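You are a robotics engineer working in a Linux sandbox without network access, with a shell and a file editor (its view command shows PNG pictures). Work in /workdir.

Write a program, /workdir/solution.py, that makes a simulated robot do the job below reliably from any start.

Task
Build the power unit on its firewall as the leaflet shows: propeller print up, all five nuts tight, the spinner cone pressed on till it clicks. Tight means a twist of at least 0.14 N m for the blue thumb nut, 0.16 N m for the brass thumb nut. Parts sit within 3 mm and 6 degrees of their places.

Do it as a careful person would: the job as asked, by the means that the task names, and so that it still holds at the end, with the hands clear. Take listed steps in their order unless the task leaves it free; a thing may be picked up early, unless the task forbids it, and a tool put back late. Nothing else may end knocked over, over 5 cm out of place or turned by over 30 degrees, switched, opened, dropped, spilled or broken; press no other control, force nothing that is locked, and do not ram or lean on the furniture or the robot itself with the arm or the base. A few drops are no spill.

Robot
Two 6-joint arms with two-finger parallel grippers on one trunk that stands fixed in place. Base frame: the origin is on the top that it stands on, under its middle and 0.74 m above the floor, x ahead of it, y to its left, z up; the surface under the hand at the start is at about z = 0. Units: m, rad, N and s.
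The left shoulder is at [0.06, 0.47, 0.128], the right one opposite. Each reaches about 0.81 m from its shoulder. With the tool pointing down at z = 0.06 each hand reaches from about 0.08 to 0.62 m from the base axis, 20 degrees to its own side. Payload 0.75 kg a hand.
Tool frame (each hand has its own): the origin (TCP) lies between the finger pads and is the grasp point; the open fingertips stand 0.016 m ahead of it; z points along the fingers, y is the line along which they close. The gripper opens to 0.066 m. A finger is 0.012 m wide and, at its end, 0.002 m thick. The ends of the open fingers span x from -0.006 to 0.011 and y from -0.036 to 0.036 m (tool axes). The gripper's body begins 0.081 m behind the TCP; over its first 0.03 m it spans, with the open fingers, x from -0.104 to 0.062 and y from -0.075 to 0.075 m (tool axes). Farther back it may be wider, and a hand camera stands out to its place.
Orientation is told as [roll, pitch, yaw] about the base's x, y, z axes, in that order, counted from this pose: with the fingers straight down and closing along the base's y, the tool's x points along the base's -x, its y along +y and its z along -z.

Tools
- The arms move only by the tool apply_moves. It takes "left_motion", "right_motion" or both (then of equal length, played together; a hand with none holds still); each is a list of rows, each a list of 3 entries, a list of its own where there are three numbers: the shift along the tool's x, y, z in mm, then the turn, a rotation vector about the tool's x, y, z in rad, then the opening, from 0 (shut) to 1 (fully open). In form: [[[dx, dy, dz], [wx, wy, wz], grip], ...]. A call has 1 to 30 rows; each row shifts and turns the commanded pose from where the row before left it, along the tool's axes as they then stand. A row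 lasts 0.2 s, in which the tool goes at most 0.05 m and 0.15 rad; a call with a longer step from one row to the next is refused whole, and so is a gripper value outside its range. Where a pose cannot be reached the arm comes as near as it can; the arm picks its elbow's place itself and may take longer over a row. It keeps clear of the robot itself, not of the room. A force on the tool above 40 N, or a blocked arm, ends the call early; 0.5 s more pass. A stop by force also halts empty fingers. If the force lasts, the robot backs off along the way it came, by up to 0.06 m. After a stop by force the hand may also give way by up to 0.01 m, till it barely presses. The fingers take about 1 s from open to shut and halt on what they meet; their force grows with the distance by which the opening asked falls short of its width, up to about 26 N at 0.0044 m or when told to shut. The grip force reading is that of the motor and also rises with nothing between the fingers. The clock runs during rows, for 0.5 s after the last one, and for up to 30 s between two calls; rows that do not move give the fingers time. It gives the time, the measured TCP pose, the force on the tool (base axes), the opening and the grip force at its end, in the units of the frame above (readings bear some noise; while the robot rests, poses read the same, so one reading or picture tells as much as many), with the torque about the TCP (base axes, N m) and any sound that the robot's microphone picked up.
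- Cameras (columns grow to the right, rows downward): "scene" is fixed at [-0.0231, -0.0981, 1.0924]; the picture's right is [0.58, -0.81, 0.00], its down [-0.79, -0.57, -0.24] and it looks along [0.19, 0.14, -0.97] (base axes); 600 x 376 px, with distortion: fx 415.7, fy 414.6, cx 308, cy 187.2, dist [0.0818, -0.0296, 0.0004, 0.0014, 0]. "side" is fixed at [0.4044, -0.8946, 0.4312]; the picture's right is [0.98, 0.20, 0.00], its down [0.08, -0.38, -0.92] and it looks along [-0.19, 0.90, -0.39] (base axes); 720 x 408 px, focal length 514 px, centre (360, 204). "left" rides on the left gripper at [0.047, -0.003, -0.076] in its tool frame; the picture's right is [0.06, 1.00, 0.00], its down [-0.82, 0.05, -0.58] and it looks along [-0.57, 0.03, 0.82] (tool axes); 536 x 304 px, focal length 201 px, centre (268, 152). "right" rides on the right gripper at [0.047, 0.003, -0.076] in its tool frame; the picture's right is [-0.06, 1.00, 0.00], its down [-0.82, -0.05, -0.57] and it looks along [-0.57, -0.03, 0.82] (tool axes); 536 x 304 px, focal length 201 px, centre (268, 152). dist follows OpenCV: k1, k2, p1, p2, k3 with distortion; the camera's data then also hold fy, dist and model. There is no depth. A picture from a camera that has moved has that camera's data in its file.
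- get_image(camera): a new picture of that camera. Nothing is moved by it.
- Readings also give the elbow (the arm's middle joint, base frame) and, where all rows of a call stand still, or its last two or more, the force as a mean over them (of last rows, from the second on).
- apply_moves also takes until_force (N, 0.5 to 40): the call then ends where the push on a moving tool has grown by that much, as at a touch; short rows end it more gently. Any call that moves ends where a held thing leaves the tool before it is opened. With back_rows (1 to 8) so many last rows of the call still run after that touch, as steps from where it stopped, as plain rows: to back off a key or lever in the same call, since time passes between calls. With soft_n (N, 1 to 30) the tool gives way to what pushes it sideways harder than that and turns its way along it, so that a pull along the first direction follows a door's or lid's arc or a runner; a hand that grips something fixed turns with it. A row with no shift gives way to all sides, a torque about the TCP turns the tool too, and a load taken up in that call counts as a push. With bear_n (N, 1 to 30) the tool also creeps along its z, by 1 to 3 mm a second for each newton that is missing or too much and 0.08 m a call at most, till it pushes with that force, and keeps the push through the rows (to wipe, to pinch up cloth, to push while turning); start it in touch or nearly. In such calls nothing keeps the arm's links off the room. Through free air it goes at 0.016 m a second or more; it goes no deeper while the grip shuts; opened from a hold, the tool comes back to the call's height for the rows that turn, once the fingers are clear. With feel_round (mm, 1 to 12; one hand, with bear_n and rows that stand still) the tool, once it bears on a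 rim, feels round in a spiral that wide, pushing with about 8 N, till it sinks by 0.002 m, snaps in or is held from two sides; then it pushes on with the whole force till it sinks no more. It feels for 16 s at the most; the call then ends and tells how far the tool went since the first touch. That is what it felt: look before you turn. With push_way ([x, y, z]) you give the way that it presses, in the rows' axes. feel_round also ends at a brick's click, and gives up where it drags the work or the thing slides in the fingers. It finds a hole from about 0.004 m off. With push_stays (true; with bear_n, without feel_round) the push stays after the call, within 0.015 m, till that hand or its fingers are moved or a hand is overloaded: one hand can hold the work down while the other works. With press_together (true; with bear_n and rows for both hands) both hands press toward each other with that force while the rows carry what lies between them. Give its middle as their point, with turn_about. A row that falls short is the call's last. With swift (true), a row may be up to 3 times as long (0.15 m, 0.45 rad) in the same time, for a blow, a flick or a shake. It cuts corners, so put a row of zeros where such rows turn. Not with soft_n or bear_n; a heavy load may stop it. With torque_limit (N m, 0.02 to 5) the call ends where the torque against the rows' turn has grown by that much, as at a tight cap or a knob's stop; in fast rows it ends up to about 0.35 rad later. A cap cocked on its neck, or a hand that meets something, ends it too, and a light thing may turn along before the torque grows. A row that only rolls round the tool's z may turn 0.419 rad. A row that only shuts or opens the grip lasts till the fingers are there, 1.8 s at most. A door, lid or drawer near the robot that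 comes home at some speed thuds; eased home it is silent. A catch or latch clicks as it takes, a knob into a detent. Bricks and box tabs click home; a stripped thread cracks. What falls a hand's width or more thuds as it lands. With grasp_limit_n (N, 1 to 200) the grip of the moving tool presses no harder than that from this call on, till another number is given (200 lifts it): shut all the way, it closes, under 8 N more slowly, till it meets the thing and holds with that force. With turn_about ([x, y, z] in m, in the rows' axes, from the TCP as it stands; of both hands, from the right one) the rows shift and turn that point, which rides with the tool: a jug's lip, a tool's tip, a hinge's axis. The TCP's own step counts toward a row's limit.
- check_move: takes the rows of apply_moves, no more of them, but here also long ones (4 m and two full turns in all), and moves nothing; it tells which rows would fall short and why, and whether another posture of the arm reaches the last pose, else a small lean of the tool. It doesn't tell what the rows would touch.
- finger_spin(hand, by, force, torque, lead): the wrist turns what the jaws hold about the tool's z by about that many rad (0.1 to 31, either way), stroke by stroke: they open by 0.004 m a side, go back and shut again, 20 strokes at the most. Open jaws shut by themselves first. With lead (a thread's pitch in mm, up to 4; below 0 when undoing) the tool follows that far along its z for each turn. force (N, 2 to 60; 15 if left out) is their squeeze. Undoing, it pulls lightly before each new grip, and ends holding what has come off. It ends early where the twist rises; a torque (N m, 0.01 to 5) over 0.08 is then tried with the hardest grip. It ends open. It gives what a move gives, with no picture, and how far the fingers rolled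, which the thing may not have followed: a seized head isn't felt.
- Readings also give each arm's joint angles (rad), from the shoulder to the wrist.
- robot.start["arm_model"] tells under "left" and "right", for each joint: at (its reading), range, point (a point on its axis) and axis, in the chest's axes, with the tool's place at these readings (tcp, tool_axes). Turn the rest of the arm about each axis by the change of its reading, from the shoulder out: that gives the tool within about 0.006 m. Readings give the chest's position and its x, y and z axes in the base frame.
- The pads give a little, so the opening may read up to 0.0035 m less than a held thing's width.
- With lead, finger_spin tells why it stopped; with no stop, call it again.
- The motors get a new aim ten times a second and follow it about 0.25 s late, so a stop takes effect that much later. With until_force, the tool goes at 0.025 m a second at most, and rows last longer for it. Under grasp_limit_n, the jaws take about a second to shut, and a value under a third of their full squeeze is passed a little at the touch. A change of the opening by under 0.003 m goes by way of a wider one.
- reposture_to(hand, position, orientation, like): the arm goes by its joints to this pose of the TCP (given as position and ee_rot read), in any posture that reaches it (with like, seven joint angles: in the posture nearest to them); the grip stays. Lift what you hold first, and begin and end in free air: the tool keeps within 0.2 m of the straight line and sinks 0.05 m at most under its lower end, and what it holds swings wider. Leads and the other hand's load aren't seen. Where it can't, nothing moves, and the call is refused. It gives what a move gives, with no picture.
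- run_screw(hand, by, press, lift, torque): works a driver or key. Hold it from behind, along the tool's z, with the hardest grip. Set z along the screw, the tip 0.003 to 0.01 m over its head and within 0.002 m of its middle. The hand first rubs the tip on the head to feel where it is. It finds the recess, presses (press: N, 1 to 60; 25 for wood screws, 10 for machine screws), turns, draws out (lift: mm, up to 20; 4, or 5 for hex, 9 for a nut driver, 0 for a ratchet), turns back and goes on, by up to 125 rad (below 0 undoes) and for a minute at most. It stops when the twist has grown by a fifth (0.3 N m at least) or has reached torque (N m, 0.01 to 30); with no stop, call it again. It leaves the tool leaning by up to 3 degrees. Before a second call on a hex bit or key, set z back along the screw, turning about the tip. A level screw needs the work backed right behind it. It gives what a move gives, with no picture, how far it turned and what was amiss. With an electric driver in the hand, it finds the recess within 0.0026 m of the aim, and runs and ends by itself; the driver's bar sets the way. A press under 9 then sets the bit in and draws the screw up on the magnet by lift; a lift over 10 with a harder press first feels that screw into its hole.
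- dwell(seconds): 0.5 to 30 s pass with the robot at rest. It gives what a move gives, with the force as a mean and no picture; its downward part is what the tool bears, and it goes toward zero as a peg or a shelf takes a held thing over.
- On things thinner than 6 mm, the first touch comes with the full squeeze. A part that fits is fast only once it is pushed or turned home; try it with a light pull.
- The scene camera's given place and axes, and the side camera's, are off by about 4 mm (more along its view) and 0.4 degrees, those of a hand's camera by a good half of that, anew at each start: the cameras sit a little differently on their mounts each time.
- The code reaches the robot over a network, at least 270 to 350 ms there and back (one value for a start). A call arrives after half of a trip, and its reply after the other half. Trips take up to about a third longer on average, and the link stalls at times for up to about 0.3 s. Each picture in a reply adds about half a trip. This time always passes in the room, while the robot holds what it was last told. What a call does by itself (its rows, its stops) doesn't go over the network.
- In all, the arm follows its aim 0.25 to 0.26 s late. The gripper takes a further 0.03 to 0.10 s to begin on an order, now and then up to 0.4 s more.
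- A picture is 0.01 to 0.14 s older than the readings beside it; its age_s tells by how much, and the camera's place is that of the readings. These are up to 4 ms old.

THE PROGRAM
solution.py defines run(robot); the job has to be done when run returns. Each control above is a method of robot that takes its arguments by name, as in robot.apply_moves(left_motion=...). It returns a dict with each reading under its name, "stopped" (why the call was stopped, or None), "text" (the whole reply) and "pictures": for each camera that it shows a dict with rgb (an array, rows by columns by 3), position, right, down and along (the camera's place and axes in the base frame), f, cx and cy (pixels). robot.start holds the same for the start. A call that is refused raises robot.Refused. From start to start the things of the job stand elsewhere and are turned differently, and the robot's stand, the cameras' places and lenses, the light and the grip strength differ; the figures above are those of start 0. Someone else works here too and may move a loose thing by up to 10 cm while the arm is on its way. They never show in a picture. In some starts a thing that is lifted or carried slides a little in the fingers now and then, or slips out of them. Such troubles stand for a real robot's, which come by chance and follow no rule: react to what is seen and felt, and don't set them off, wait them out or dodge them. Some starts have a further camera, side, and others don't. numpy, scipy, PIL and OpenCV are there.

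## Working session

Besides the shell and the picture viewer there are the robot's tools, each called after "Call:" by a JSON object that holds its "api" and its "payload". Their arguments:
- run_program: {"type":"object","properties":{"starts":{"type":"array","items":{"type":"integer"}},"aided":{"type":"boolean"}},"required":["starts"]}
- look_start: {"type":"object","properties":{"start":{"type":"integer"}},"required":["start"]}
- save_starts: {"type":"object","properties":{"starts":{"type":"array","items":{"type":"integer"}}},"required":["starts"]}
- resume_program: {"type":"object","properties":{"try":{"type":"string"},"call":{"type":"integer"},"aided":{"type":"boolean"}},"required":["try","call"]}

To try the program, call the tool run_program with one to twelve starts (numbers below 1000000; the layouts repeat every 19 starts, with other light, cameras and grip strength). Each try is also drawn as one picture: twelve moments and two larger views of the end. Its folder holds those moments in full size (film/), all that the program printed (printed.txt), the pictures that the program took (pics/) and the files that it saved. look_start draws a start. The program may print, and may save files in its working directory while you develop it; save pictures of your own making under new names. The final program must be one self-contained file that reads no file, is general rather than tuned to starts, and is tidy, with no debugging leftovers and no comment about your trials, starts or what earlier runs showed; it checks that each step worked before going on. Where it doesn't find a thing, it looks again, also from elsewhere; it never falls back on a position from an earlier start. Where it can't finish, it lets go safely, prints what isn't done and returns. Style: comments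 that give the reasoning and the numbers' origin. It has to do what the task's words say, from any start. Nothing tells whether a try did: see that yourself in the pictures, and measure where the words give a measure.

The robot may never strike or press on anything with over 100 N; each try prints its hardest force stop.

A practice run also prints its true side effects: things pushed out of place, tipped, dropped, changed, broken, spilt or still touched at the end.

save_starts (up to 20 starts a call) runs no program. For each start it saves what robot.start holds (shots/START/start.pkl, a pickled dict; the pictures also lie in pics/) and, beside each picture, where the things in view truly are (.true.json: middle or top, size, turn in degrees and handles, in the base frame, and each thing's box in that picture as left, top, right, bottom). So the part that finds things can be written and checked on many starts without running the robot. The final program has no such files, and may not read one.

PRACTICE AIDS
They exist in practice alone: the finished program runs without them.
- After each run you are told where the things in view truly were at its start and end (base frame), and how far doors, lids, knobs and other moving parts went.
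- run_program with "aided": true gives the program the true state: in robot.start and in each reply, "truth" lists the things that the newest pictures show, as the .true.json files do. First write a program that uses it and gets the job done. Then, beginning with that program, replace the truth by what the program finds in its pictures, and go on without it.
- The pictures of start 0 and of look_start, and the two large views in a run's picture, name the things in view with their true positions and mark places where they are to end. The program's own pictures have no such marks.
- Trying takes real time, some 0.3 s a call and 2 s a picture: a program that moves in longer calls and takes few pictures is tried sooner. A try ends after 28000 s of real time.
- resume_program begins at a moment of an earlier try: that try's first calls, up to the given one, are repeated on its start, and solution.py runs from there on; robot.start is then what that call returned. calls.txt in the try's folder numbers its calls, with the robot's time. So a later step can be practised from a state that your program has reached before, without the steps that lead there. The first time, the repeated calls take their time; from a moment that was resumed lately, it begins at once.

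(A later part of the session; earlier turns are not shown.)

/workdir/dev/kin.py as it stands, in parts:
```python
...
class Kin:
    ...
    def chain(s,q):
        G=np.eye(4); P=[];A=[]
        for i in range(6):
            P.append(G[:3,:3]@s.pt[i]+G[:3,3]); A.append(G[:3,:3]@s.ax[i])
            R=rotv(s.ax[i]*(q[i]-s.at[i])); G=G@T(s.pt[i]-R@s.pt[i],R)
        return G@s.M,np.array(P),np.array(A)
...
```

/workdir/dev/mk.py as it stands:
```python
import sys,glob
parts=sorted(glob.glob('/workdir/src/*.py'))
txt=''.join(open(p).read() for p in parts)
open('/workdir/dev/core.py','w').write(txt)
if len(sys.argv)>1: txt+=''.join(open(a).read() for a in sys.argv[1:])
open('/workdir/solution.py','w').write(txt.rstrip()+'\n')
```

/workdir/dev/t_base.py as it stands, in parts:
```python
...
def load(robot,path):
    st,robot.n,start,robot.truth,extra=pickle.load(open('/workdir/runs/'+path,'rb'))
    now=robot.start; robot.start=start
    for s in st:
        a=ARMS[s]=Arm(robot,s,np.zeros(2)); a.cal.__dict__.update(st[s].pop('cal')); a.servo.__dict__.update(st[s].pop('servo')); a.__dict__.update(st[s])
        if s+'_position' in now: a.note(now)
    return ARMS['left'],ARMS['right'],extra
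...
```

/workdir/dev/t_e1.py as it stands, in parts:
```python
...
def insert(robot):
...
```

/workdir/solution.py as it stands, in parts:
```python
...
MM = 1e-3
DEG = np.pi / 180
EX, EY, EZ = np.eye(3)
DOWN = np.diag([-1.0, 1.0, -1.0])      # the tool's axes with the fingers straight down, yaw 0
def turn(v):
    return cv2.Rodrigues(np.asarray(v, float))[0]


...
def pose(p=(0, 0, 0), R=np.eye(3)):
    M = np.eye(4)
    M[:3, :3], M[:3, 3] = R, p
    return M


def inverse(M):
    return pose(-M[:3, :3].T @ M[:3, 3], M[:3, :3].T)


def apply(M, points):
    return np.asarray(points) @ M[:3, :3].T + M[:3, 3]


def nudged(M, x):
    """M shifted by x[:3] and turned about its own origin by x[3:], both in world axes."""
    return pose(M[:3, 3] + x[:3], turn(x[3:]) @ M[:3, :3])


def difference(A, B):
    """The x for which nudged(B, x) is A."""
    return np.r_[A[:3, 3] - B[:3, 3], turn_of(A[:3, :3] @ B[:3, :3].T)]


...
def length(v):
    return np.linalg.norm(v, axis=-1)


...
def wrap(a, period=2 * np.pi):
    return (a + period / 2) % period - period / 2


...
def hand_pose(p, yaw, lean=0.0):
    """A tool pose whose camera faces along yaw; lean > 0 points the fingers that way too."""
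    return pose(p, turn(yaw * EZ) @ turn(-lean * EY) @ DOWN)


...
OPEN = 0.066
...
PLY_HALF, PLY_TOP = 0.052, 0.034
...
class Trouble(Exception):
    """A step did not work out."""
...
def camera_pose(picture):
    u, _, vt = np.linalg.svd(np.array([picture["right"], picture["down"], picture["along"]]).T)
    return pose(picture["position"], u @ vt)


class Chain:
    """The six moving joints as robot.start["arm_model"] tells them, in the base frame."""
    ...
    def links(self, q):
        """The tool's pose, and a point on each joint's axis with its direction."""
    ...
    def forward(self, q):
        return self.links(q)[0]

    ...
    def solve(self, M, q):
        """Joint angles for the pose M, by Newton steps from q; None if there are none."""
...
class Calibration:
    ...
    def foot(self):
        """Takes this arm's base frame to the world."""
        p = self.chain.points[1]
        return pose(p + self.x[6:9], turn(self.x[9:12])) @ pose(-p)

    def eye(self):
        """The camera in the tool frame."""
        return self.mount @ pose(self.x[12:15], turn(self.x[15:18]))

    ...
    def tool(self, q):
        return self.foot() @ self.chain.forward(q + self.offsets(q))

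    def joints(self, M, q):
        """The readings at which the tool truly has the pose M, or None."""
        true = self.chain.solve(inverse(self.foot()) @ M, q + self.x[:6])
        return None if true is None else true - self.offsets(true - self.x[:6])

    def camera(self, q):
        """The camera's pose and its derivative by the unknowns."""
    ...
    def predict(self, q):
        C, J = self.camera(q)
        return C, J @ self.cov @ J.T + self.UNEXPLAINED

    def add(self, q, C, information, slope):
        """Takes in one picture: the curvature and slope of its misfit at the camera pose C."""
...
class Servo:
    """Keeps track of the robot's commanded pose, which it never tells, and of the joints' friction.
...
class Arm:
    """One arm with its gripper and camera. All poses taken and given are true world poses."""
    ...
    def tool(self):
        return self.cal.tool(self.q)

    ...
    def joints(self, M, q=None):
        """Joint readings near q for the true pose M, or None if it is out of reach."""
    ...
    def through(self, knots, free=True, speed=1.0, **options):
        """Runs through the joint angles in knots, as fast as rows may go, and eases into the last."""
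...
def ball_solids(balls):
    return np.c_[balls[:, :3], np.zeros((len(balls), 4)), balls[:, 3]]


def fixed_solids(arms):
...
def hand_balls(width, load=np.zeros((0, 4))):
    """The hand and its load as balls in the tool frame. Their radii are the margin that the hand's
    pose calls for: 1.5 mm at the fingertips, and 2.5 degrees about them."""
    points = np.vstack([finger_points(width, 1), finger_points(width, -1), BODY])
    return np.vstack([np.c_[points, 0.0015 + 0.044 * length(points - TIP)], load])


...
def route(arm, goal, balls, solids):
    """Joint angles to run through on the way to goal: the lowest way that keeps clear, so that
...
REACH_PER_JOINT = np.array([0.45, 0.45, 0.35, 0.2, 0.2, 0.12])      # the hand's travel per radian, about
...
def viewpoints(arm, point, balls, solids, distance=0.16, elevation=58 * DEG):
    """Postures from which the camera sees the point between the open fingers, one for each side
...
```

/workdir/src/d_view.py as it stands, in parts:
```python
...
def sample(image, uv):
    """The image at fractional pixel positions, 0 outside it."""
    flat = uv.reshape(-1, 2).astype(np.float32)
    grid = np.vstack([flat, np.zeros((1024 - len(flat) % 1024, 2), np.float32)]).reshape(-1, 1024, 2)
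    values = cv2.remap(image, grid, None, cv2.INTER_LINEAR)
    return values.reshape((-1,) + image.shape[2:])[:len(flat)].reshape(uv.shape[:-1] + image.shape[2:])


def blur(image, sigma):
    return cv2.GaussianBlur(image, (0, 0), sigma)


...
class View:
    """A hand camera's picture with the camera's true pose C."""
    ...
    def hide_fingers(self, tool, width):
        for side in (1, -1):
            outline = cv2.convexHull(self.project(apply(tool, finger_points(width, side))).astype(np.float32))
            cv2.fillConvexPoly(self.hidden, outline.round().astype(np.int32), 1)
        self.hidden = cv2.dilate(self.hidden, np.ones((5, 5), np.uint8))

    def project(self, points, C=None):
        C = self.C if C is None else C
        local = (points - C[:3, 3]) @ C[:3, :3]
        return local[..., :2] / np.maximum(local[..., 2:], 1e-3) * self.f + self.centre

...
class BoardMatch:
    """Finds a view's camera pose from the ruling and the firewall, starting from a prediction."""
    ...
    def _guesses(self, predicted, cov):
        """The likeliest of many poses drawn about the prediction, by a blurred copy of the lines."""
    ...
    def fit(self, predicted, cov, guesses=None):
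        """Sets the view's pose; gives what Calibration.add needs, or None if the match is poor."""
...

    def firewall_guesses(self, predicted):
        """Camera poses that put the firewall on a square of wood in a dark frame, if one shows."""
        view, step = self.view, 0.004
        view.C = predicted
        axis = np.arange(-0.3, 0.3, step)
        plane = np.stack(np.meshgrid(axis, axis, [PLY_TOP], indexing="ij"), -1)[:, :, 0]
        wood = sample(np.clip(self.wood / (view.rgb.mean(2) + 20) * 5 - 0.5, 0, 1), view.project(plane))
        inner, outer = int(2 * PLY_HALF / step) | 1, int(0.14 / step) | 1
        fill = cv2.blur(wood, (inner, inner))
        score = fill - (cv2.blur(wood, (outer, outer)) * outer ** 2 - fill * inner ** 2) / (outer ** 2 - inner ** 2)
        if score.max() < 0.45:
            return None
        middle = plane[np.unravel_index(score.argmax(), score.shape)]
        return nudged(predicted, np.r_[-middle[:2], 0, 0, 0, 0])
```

View /workdir/v/m1.png

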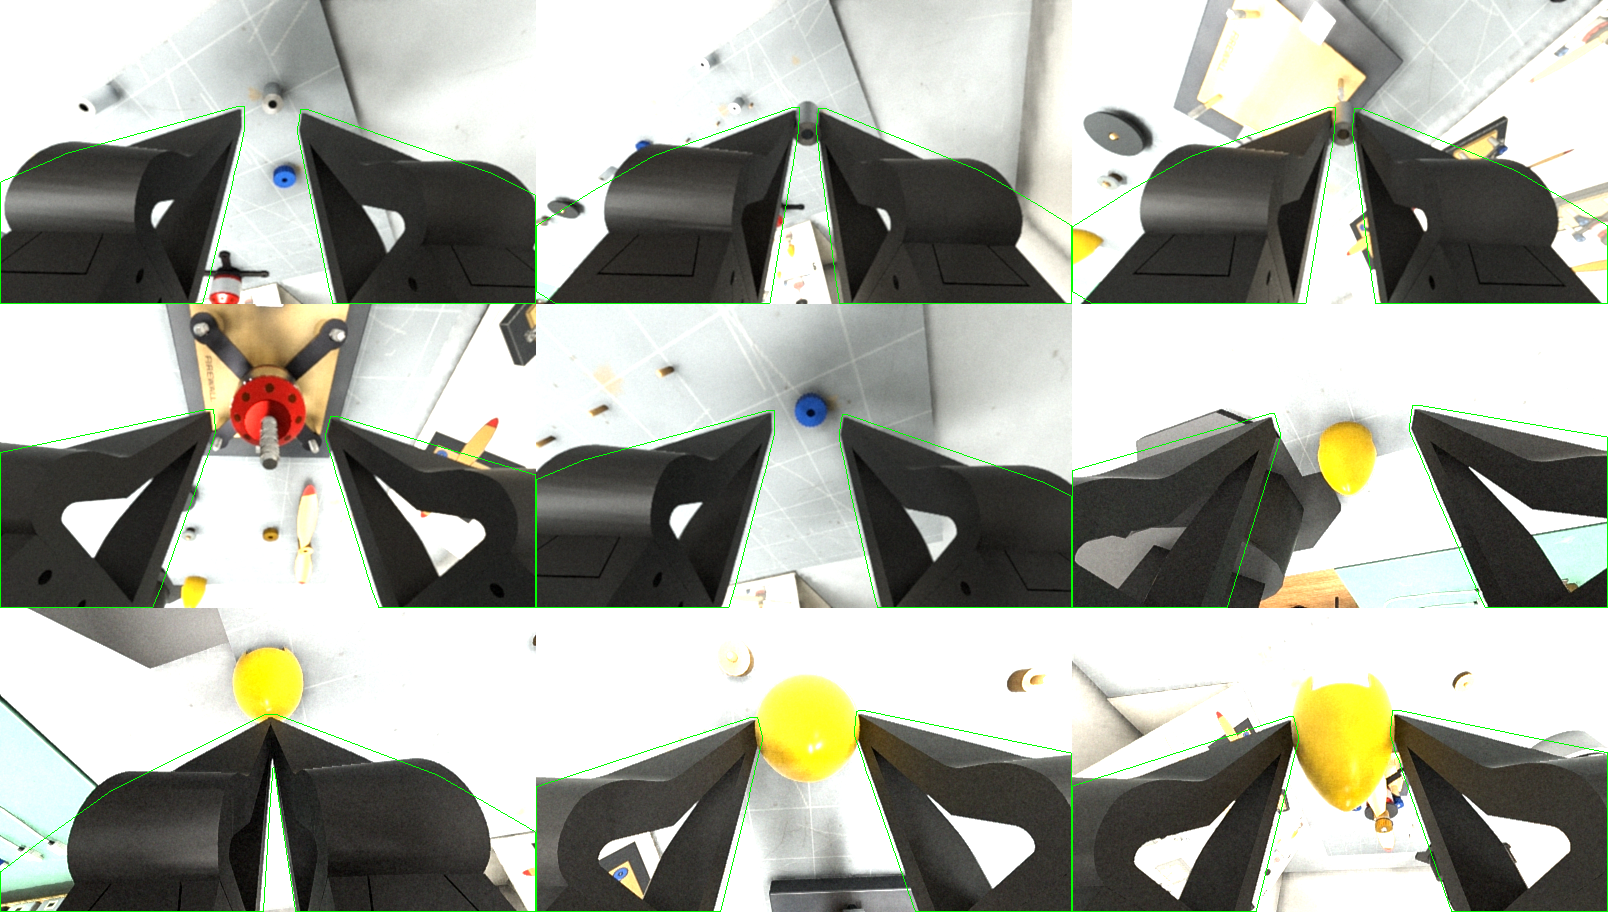

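```bash
cd /workdir; df -h . | tail -1; cat > src/g_cell.py <<'E'
# ------------------------------------------------------------------------------------------------
# The work cell: both arms, what they have seen, and moves that keep clear of it.
# ------------------------------------------------------------------------------------------------
class Cell:
    STAND_GUESS = np.array([0.35, 0.01])     # in the base frame: the middle of the space that both arms reach
    # Left-hand poses (x, y, z, yaw, lean) in the base frame, mirrored for the right: high above every
    # part, and unlike enough for the calibration to tell the joints' offsets apart.
    CALIBRATION = [(0.30, 0.12, 0.22, -45, 0), (0.30, 0.10, 0.18, -90, 0), (0.30, 0.23, 0.19, -90, -12),
                   (0.36, 0.22, 0.19, 0, 15), (0.25, 0.22, 0.19, 0, 0), (0.27, 0.33, 0.25, -40, 0)]
    PARKED = (0.22, 0.41, 0.23, -20, 0)

    def __init__(self, robot):
        self.robot = robot
        self.arms = [Arm(robot, side, self.STAND_GUESS) for side in ("left", "right")]
        self.parts, self.fixed, self.working = [], None, None

    @staticmethod
    def posture(arm, x, y, z, yaw, lean):
        mirror = 1 if arm.side == "left" else -1
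        return arm.joints(hand_pose(apply(arm.cal.foot(), [x, mirror * y, z]), mirror * yaw * DEG, lean * DEG))

    def look(self, arm):
        """Takes a picture, which also refines the arm's calibration."""
        picture = self.robot.get_image(camera=arm.side)["pictures"][arm.side]
        q = arm.chain.solve(camera_pose(picture) @ inverse(arm.cal.mount), arm.q)
        C, cov = arm.cal.predict(q)
        view = View(picture, C)
        view.hide_fingers(arm.cal.tool(q), arm.opening)
        match = BoardMatch(view)
        found = match.fit(C, cov) if arm.cal.sightings else match.first_fit(C, cov)
        if found:
            arm.cal.add(q, *found)
        view.tool = view.C @ inverse(arm.cal.eye())
        return view

    def calibrate(self):
        for arm in self.arms:
            arm.through([self.posture(arm, *self.PARKED)])
        for arm in self.arms:
            for _ in range(3):
                for place in self.CALIBRATION:
                    arm.through([self.posture(arm, *place)])
                    self.look(arm)
                if len(arm.cal.sightings) >= 5:
                    break
            else:
                raise Trouble("the firewall stand and its board were not found")
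            arm.through([self.posture(arm, *self.PARKED)])
        self.fixed = fixed_solids(self.arms)

    def solids(self, without=None):
        return np.vstack([self.fixed] + [ball_solids(part.balls) for part in self.parts if part is not without])

    def travel(self, arm, q, load=np.zeros((0, 4)), without=None):
        """Takes an arm to the joints q. Only one arm works at a time; the other waits by its foot."""
        if self.working not in (None, arm):
            self.park()
        self.working = arm
        if not arm.through(route(arm, q, hand_balls(arm.opening, load), self.solids(without))):
            raise Trouble(f"the {arm.side} arm was stopped on its way")

    def park(self):
        if self.working:
            self.travel(self.working, self.posture(self.working, *self.PARKED))
        self.working = None


E
python3 - <<'E'
s=open('/workdir/src/d_view.py').read()
old=s[s.index('    def firewall_guesses'):]
new='''    def first_fit(self, predicted, cov):
        """As fit, while the stand's place is not yet known: the ruling repeats, so the search starts
        from a square of wood in a dark frame."""
        view, step = self.view, 0.004
        axis = np.arange(-0.3, 0.3, step)
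        plane = np.stack(np.meshgrid(axis, axis, [PLY_TOP], indexing="ij"), -1)[:, :, 0]
        wood = sample(np.clip(self.wood / (view.rgb.mean(2) + 20) * 5 - 0.5, 0, 1), view.project(plane))
        inner, outer = int(2 * PLY_HALF / step) | 1, int(0.14 / step) | 1
        fill = cv2.blur(wood, (inner, inner))
        score = fill - (cv2.blur(wood, (outer, outer)) * outer ** 2 - fill * inner ** 2) / (outer ** 2 - inner ** 2)
        if score.max() < 0.45:
            return None
        C = nudged(predicted, np.r_[-plane[np.unravel_index(score.argmax(), score.shape)][:2], 0, 0, 0, 0])
        orbit = np.vstack([np.cross(np.eye(3), C[:3, 3] - PLY_TOP * EZ).T, np.eye(3)])    # round the firewall
        spread = orbit @ orbit.T * 0.045 ** 2 + np.diag([0.003] * 3 + [0.002] * 3) ** 2
        return self.fit(predicted, cov, [C] + self._guesses(C, spread))


'''
s=s.replace(old,new)
open('/workdir/src/d_view.py','w').write(s)
E
cat > dev/t_dbg.py <<'E'
import pickle,time,os,sys,traceback
LOG=[]
START=int(os.getcwd().split('start')[-1]) if 'start' in os.getcwd() else -1
OUT=open('out.txt','w',buffering=1) if START>=0 else sys.stdout
SPY=[None]
def P(*a): print('%d %.0f %.0f'%(SPY[0].n,SPY[0].t,time.process_time()),*a,file=OUT)
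class Spy:
    def __init__(s,r): s.r=r; s.start=r.start; s.Refused=r.Refused; s.n=0; s.t=0; s.truth=r.start.get('truth'); SPY[0]=s; s.last=None
    def __getattr__(s,n):
        def f(**k):
            o=getattr(s.r,n)(**k); s.n+=1; s.t=o.get('t',s.t); s.last=o
            LOG.append((n,k,{a:b for a,b in o.items() if a not in('pictures','truth')}))
            if o.get('truth'): s.truth=o['truth']
            b=brief(o).split('|',1)
            if n!='get_image' and len(b)>1: P('   >>',b[1][:260])
            return o
        return f
def brief(r):
    return ' | '.join(l for l in r['text'].split('\n') if not l.startswith(('left_','right_','chest','left joints','right joints')))
TAG=['']
_look=Cell.look
def look(self,arm):
    k=len(arm.cal.sightings); pred=arm.cal.camera(arm.q)[0]
    view=_look(self,arm); d=difference(view.C,pred); pic=self.robot.last['pictures'][arm.side]
    if len(arm.cal.sightings)==k or abs(d[:3]).max()>0.001: P('   look',arm.side,len(arm.cal.sightings)>k,(d[:3]/MM).round(1),(d[3:]/DEG).round(2))
    pic=dict(pic); pic['png']=cv2.imencode('.png',pic.pop('rgb'))[1]
    LOG.append(('view',arm.side,dict(pic=pic,C=view.C,tool=view.tool,opening=arm.opening,tag=TAG[0] or sys._getframe(1).f_code.co_name,n=self.robot.n,truth=self.robot.last.get('truth'),ok=len(arm.cal.sightings)>k)))
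    view.n=self.robot.n
    return view
Cell.look=look
def truths(robot,name,truth=None):
    st=[t for t in robot.start['truth'] if 'stand' in t['name']][0]
    return [(np.array(t['centre'])-np.r_[st['centre'][:2],0],t) for t in (truth or robot.start['truth']) if name in t['name']]
def run(robot):
    robot=Spy(robot); np.set_printoptions(suppress=True,linewidth=200)
    try: go(robot)
    except Exception: P(traceback.format_exc()); print('CRASH')
    finally: P('END'); pickle.dump((robot.start,LOG),open('log.pkl','wb'))
E
cat > dev/t_col.py <<'E'
class TP:
    def __init__(s,p,t):
        r=length(np.array(t['size']))/2*0.85; s.p=p; s.name=t['name']; s.balls=np.array([[*p,min(r,0.045)]])
def go(robot):
    cell=Cell(robot); TAG[0]='cal'; cell.calibrate(); P('calibrated')
    cell.parts=[TP(p,t) for n in('spacer','nut','cone','electric','washer','backplate','wooden') for p,t in truths(robot,n)]
    def visit(arm,p,tag,**k):
        vs=viewpoints(arm,p,hand_balls(OPEN),cell.solids(),**k); last=None
        for i in range(2):
            if not vs: P('no view',tag,p); return
            c,yaw,q=min(vs,key=lambda v:v[0]+0.25*abs(v[2]-arm.q)@REACH_PER_JOINT/0.12*0.3+(0 if last is None else 3*max(0,1.4-abs(wrap(v[1]-last)))))
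            last=yaw; vs=[v for v in vs if v[1]!=yaw]
            try: cell.travel(arm,q)
            except Trouble as e: P('trouble',tag,e); continue
            TAG[0]='%s %d'%(tag,i); cell.look(arm); P(TAG[0],p.round(2),'yaw %.0f cost %.2f'%(yaw/DEG,c),q.round(2))
    for arm,sg in zip(cell.arms,(1,-1)):
        for x,y in ((0.06,.44),(0.06,.26),(0.06,.08),(-.12,.08),(-.12,.26),(-.12,.44),(-.3,.26),(-.3,.08)):
            visit(arm,np.array([x,sg*y,0.012]),'survey',distance=0.27)
        todo=[t for t in cell.parts if min(cell.arms,key=lambda a:length(a.shoulder-t.p)) is arm]
        while todo:
            t=min(todo,key=lambda t:length(t.p-arm.tool[:3,3])); todo.remove(t)
            visit(arm,t.p,t.name,distance=0.15+t.balls[0,3])
    cell.park()
E
cat > dev/fake.py <<'E'
"""Dry run without pictures: a play-model arm, to catch plain errors and reach problems."""
import sys,pickle,json,glob,numpy as np,faulthandler; faulthandler.dump_traceback_later(280,exit=True)
sys.path.insert(0,'/workdir')
import solution as S
class Fake:
    Refused=type('Refused',(Exception,),{})
    def __init__(s,n):
        s.start=pickle.load(open(f'/workdir/shots/{n}/start.pkl','rb')); s.t=0
        s.start['truth']=json.load(open(glob.glob(f'/workdir/shots/{n}/pics/*scene*.true.json')[0]))['things']
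        s.ch={k:S.Chain(s.start,k) for k in('left','right')}; s.q={k:np.array(s.start[k+'_joint angles'])[S.Chain.MOVING] for k in s.ch}
        s.M={k:s.ch[k].forward(s.q[k]) for k in s.ch}; s.g={k:.066 for k in s.ch}
    def apply_moves(s,**k):
        text=''
        for side,ch in s.ch.items():
            for d,w,g in k.get(side+'_motion',[]):
                assert np.linalg.norm(d)<=50 and (np.linalg.norm(w)<=0.15 or (not any(d) and not any(w[:2]) and abs(w[2])<0.419)),(d,w)
                s.M[side]=s.M[side]@S.pose(np.array(d)*1e-3,S.turn(w)); c=ch.solve(s.M[side],s.q[side]); s.g[side]=g*.066; s.t+=.2
                if c is None or c[2]<0.25: text='out of reach'; print('REACH'); continue
                r=np.linalg.norm((ch.links(c)[1][5]-ch.points[1])[:2]); h=np.array([1,6.4+27*r,7,.6,3.5,1.5])*1e-3; m=np.array([0,-13*r,-2,0,0,0])*1e-3
                s.q[side]=np.clip(s.q[side],c-m-h,c-m+h); s.c=c
        o=dict(stopped=None,text=text,t=s.t); s.t+=.85
        for side,ch in s.ch.items():
            q=s.q[side]; F,pts,ax=ch.links(q); R=F[:3,:3]@S.DOWN.T; c=ch.solve(s.M[side],q); tq=-((q if c is None else c)-q)*S.Servo.SPRING
            o.update({side+'_position':F[:3,3],side+'_ee_rot':[np.arctan2(R[2,1],R[2,2]),-np.arcsin(R[2,0]),np.arctan2(R[1,0],R[0,0])],side+'_joint angles':np.insert(q,2,0),side+'_opening':s.g[side],side+'_grasp_force':0,
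              side+'_force':np.linalg.solve(np.cross(ax[:3],pts[4]-pts[:3]),tq[:3]).round(1).tolist(),side+'_torque':np.linalg.solve(ax[3:],tq[3:]).round(2).tolist()})
        return o
if __name__=='__main__':
    f=Fake(int(sys.argv[1])); c=[t['centre'] for t in f.start['truth'] if 'stand' in t['name']][0]
    def look(self,arm): arm.cal.x[6:8]=-np.array(c[:2]); arm.cal.sightings.append(0)
    S.Cell.look=look; S.pickle=type('p',(),{'dump':lambda *a:None}); S.run(f); print('time',f.t)
E
python3 dev/mk.py dev/t_dbg.py dev/t_col.py; mkdir -p /tmp/f; cd /tmp/f; timeout 290 python3 /workdir/dev/fake.py 13 | cut -c1-150
```

```text
/dev/vda        252G  2.4G   79G   3% /
16 52 1 calibrated
17 56 1 survey 0 [0.06 0.44 0.01] yaw 30 cost 0.02 [-0.05 -0.19  1.99  0.    1.34  0.47]
18 60 1 survey 1 [0.06 0.44 0.01] yaw 300 cost 0.07 [-0.41  0.03  1.75 -0.    1.37 -1.46]
19 63 1 survey 0 [0.06 0.26 0.01] yaw 270 cost 0.08 [ 0.06  0.09  1.67 -0.    1.38 -1.51]
20 68 1 survey 1 [0.06 0.26 0.01] yaw 0 cost 0.02 [ 0.4  -0.16  1.96  0.    1.34  0.39]
21 70 1 survey 0 [0.06 0.08 0.01] yaw 330 cost 0.01 [0.7  0.11 1.65 0.   1.39 0.18]
22 75 1 survey 1 [0.06 0.08 0.01] yaw 240 cost 0.08 [ 0.47  0.43  1.17 -0.    1.54 -1.62]
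23 79 1 survey 0 [-0.12  0.08  0.01] yaw 180 cost 0.12 [ 0.8   0.22  1.49 -0.    1.43 -2.34]
24 83 1 survey 1 [-0.12  0.08  0.01] yaw 270 cost 0.04 [ 0.8  -0.22  2.02 -0.    1.34 -0.78]
25 90 1 survey 0 [-0.12  0.26  0.01] yaw 90 cost 0.12 [ 0.84 -0.2   2.    0.    1.34  2.41]
26 94 1 survey 1 [-0.12  0.26  0.01] yaw 0 cost 0.21 [ 0.86 -0.68  2.36  0.    1.46  0.86]
27 98 2 survey 0 [-0.12  0.44  0.01] yaw 60 cost 0.24 [ 0.15 -0.71  2.38  0.    1.47  1.19]
28 103 2 survey 1 [-0.12  0.44  0.01] yaw 150 cost 0.13 [-0.04 -0.24  2.04  0.    1.34  2.58]
29 108 2 survey 0 [-0.3   0.26  0.01] yaw 30 cost 0.24 [ 1.96 -0.59  2.31  0.    1.42  2.48]
31 117 2 survey 1 [-0.3   0.26  0.01] yaw 150 cost 0.22 [ 1.04 -0.52  2.27 -0.    1.39 -2.62]
32 122 2 survey 0 [-0.3   0.08  0.01] yaw 240 cost 0.04 [ 1.27 -0.41  2.19 -0.    1.36 -0.82]
33 126 2 survey 1 [-0.3   0.08  0.01] yaw 330 cost 0.07 [ 1.83 -0.31  2.1   0.    1.35  1.3 ]
34 129 2 blue thumb nut 0 [-0.19  0.1   0.01] yaw 0 cost 0.07 [ 1.28 -0.07  2.21  0.    1.01  1.28]
35 134 2 blue thumb nut 1 [-0.19  0.1   0.01] yaw 270 cost 0.10 [ 1.09 -0.13  2.27 -0.    1.   -0.48]
36 136 2 motor spacer 0 [-0.17  0.14  0.02] yaw 270 cost 0.14 [ 0.91 -0.23  2.31 -0.    1.06 -0.66]
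37 141 2 motor spacer 1 [-0.17  0.14  0.02] yaw 180 cost 0.11 [ 0.9  -0.05  2.12 -0.    1.07 -2.24]
38 147 2 motor spacer 0 [0.03 0.23 0.02] yaw 330 cost 0.01 [ 0.39  0.04  2.01 -0.    1.09 -0.13]
39 151 2 motor spacer 1 [0.03 0.23 0.02] yaw 60 cost 0.08 [0.52 0.14 1.87 0.   1.13 1.57]
40 156 2 blue thumb nut 0 [0.11 0.13 0.02] yaw 330 cost 0.00 [ 0.52  0.39  1.52 -0.    1.23 -0.  ]
41 160 2 blue thumb nut 1 [0.11 0.13 0.02] yaw 60 cost 0.08 [0.61 0.52 1.31 0.   1.31 1.65]
42 163 2 motor spacer 0 [0.14 0.24 0.02] yaw 60 cost 0.07 [0.38 0.45 1.4  0.   1.29 1.43]
43 168 2 motor spacer 1 [0.14 0.24 0.02] yaw 330 cost 0.01 [ 0.28  0.36  1.55 -0.    1.23 -0.25]
44 171 2 blue thumb nut 0 [0.16 0.32 0.01] yaw 0 cost 0.01 [0.12 0.35 1.62 0.   1.17 0.12]
45 175 3 blue thumb nut 1 [0.16 0.32 0.01] yaw 270 cost 0.08 [ 0.03  0.48  1.42 -0.    1.25 -1.54]
46 178 3 blue thumb nut 0 [0.04 0.31 0.02] yaw 270 cost 0.08 [ 0.07  0.12  1.93 -0.    1.09 -1.5 ]
47 182 3 blue thumb nut 1 [0.04 0.31 0.02] yaw 0 cost 0.01 [0.2  0.01 2.07 0.   1.06 0.2 ]
48 188 3 electric motor 0 [-0.11  0.41  0.05] yaw 120 cost 0.14 [ 0.09 -0.35  2.23  0.    1.27  2.19]
49 192 3 electric motor 1 [-0.11  0.41  0.05] yaw 30 cost 0.25 [-0.01 -0.64  2.43  0.    1.36  0.51]
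51 198 3 survey 0 [ 0.06 -0.44  0.01] yaw 0 cost 0.02 [ 0.39 -0.16  1.96  0.    1.34  0.39]
52 203 3 survey 1 [ 0.06 -0.44  0.01] yaw 90 cost 0.08 [ 0.06  0.09  1.67 -0.    1.38 -1.51]
53 206 3 survey 0 [ 0.06 -0.26  0.01] yaw 60 cost 0.02 [ 0.57  0.14  1.61 -0.    1.4  -0.47]
54 210 3 survey 1 [ 0.06 -0.26  0.01] yaw 330 cost 0.07 [0.87 0.33 1.33 0.   1.48 1.39]
55 215 3 survey 0 [ 0.06 -0.08  0.01] yaw 60 cost 0.01 [ 0.87  0.59  0.91 -0.    1.64 -0.18]
56 219 3 survey 1 [ 0.06 -0.08  0.01] yaw 0 cost 1.16 [1.04 0.85 0.43 0.   1.86 1.04]
57 222 3 survey 0 [-0.12 -0.08  0.01] yaw 0 cost 0.07 [1.36 0.46 1.13 0.   1.55 1.36]
58 226 3 survey 1 [-0.12 -0.08  0.01] yaw 90 cost 0.02 [ 1.09  0.26  1.43 -0.    1.45 -0.48]
59 230 3 survey 0 [-0.12 -0.26  0.01] yaw 180 cost 0.12 [ 0.8   0.23  1.49 -0.    1.43 -2.34]
60 235 3 survey 1 [-0.12 -0.26  0.01] yaw 90 cost 0.04 [ 0.79 -0.22  2.02 -0.    1.34 -0.78]
61 242 3 survey 0 [-0.12 -0.44  0.01] yaw 270 cost 0.12 [ 0.84 -0.2   2.01  0.    1.34  2.41]
62 246 3 survey 1 [-0.12 -0.44  0.01] yaw 0 cost 0.21 [ 0.86 -0.69  2.37  0.    1.46  0.86]
63 251 3 survey 0 [-0.3  -0.26  0.01] yaw 90 cost 0.06 [ 1.47 -0.49  2.25 -0.    1.38 -0.1 ]
64 255 3 survey 1 [-0.3  -0.26  0.01] yaw 180 cost 0.10 [ 1.21 -0.09  1.89 -0.    1.34 -1.93]
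65 259 3 survey 0 [-0.3  -0.08  0.01] yaw 120 cost 0.03 [ 1.4   0.17  1.57 -0.    1.41 -0.69]
65 259 4 trouble survey no clear way for the right arm
66 262 4 spinner cone 0 [-0.31 -0.16  0.02] yaw 90 cost 0.00 [ 1.54  0.05  1.94 -0.    1.15 -0.03]
68 270 4 spinner cone 1 [-0.31 -0.16  0.02] yaw 210 cost 0.11 [ 1.45  0.31  1.57 -0.    1.26 -2.21]
70 278 4 spinner backplate 0 [-0.11 -0.15  0.02] yaw 120 cost 0.05 [ 1.01  0.32  1.56 -0.    1.26 -1.09]
71 283 4 spinner backplate 1 [-0.11 -0.15  0.02] yaw 30 cost 0.03 [1.16 0.26 1.66 0.   1.23 0.64]
72 285 4 propeller washer 0 [-0.11 -0.24  0.02] yaw 30 cost 0.03 [1.05 0.08 1.97 0.   1.1  0.52]
73 290 4 propeller washer 1 [-0.11 -0.24  0.02] yaw 120 cost 0.06 [ 0.9   0.14  1.88 -0.    1.12 -1.19]
74 293 4 brass thumb nut 0 [-0.02 -0.26  0.02] yaw 60 cost 0.01 [ 0.75  0.2   1.81 -0.    1.13 -0.3 ]
75 298 4 brass thumb nut 1 [-0.02 -0.26  0.02] yaw 330 cost 0.07 [0.88 0.28 1.7  0.   1.17 1.4 ]
76 302 4 motor spacer 0 [ 0.   -0.15  0.02] yaw 30 cost 0.02 [0.94 0.48 1.36 0.   1.3  0.41]
77 306 4 motor spacer 1 [ 0.   -0.15  0.02] yaw 120 cost 0.06 [ 0.84  0.58  1.19 -0.    1.37 -1.26]
78 309 4 wooden propeller 0 [ 0.07 -0.26  0.03] yaw 120 cost 0.08 [ 0.54  0.49  1.25 -0.    1.41 -1.55]
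79 313 4 wooden propeller 1 [ 0.07 -0.26  0.03] yaw 30 cost 0.01 [0.67 0.3  1.55 0.   1.3  0.15]
80 317 4 END
time 317.7999999999926
```

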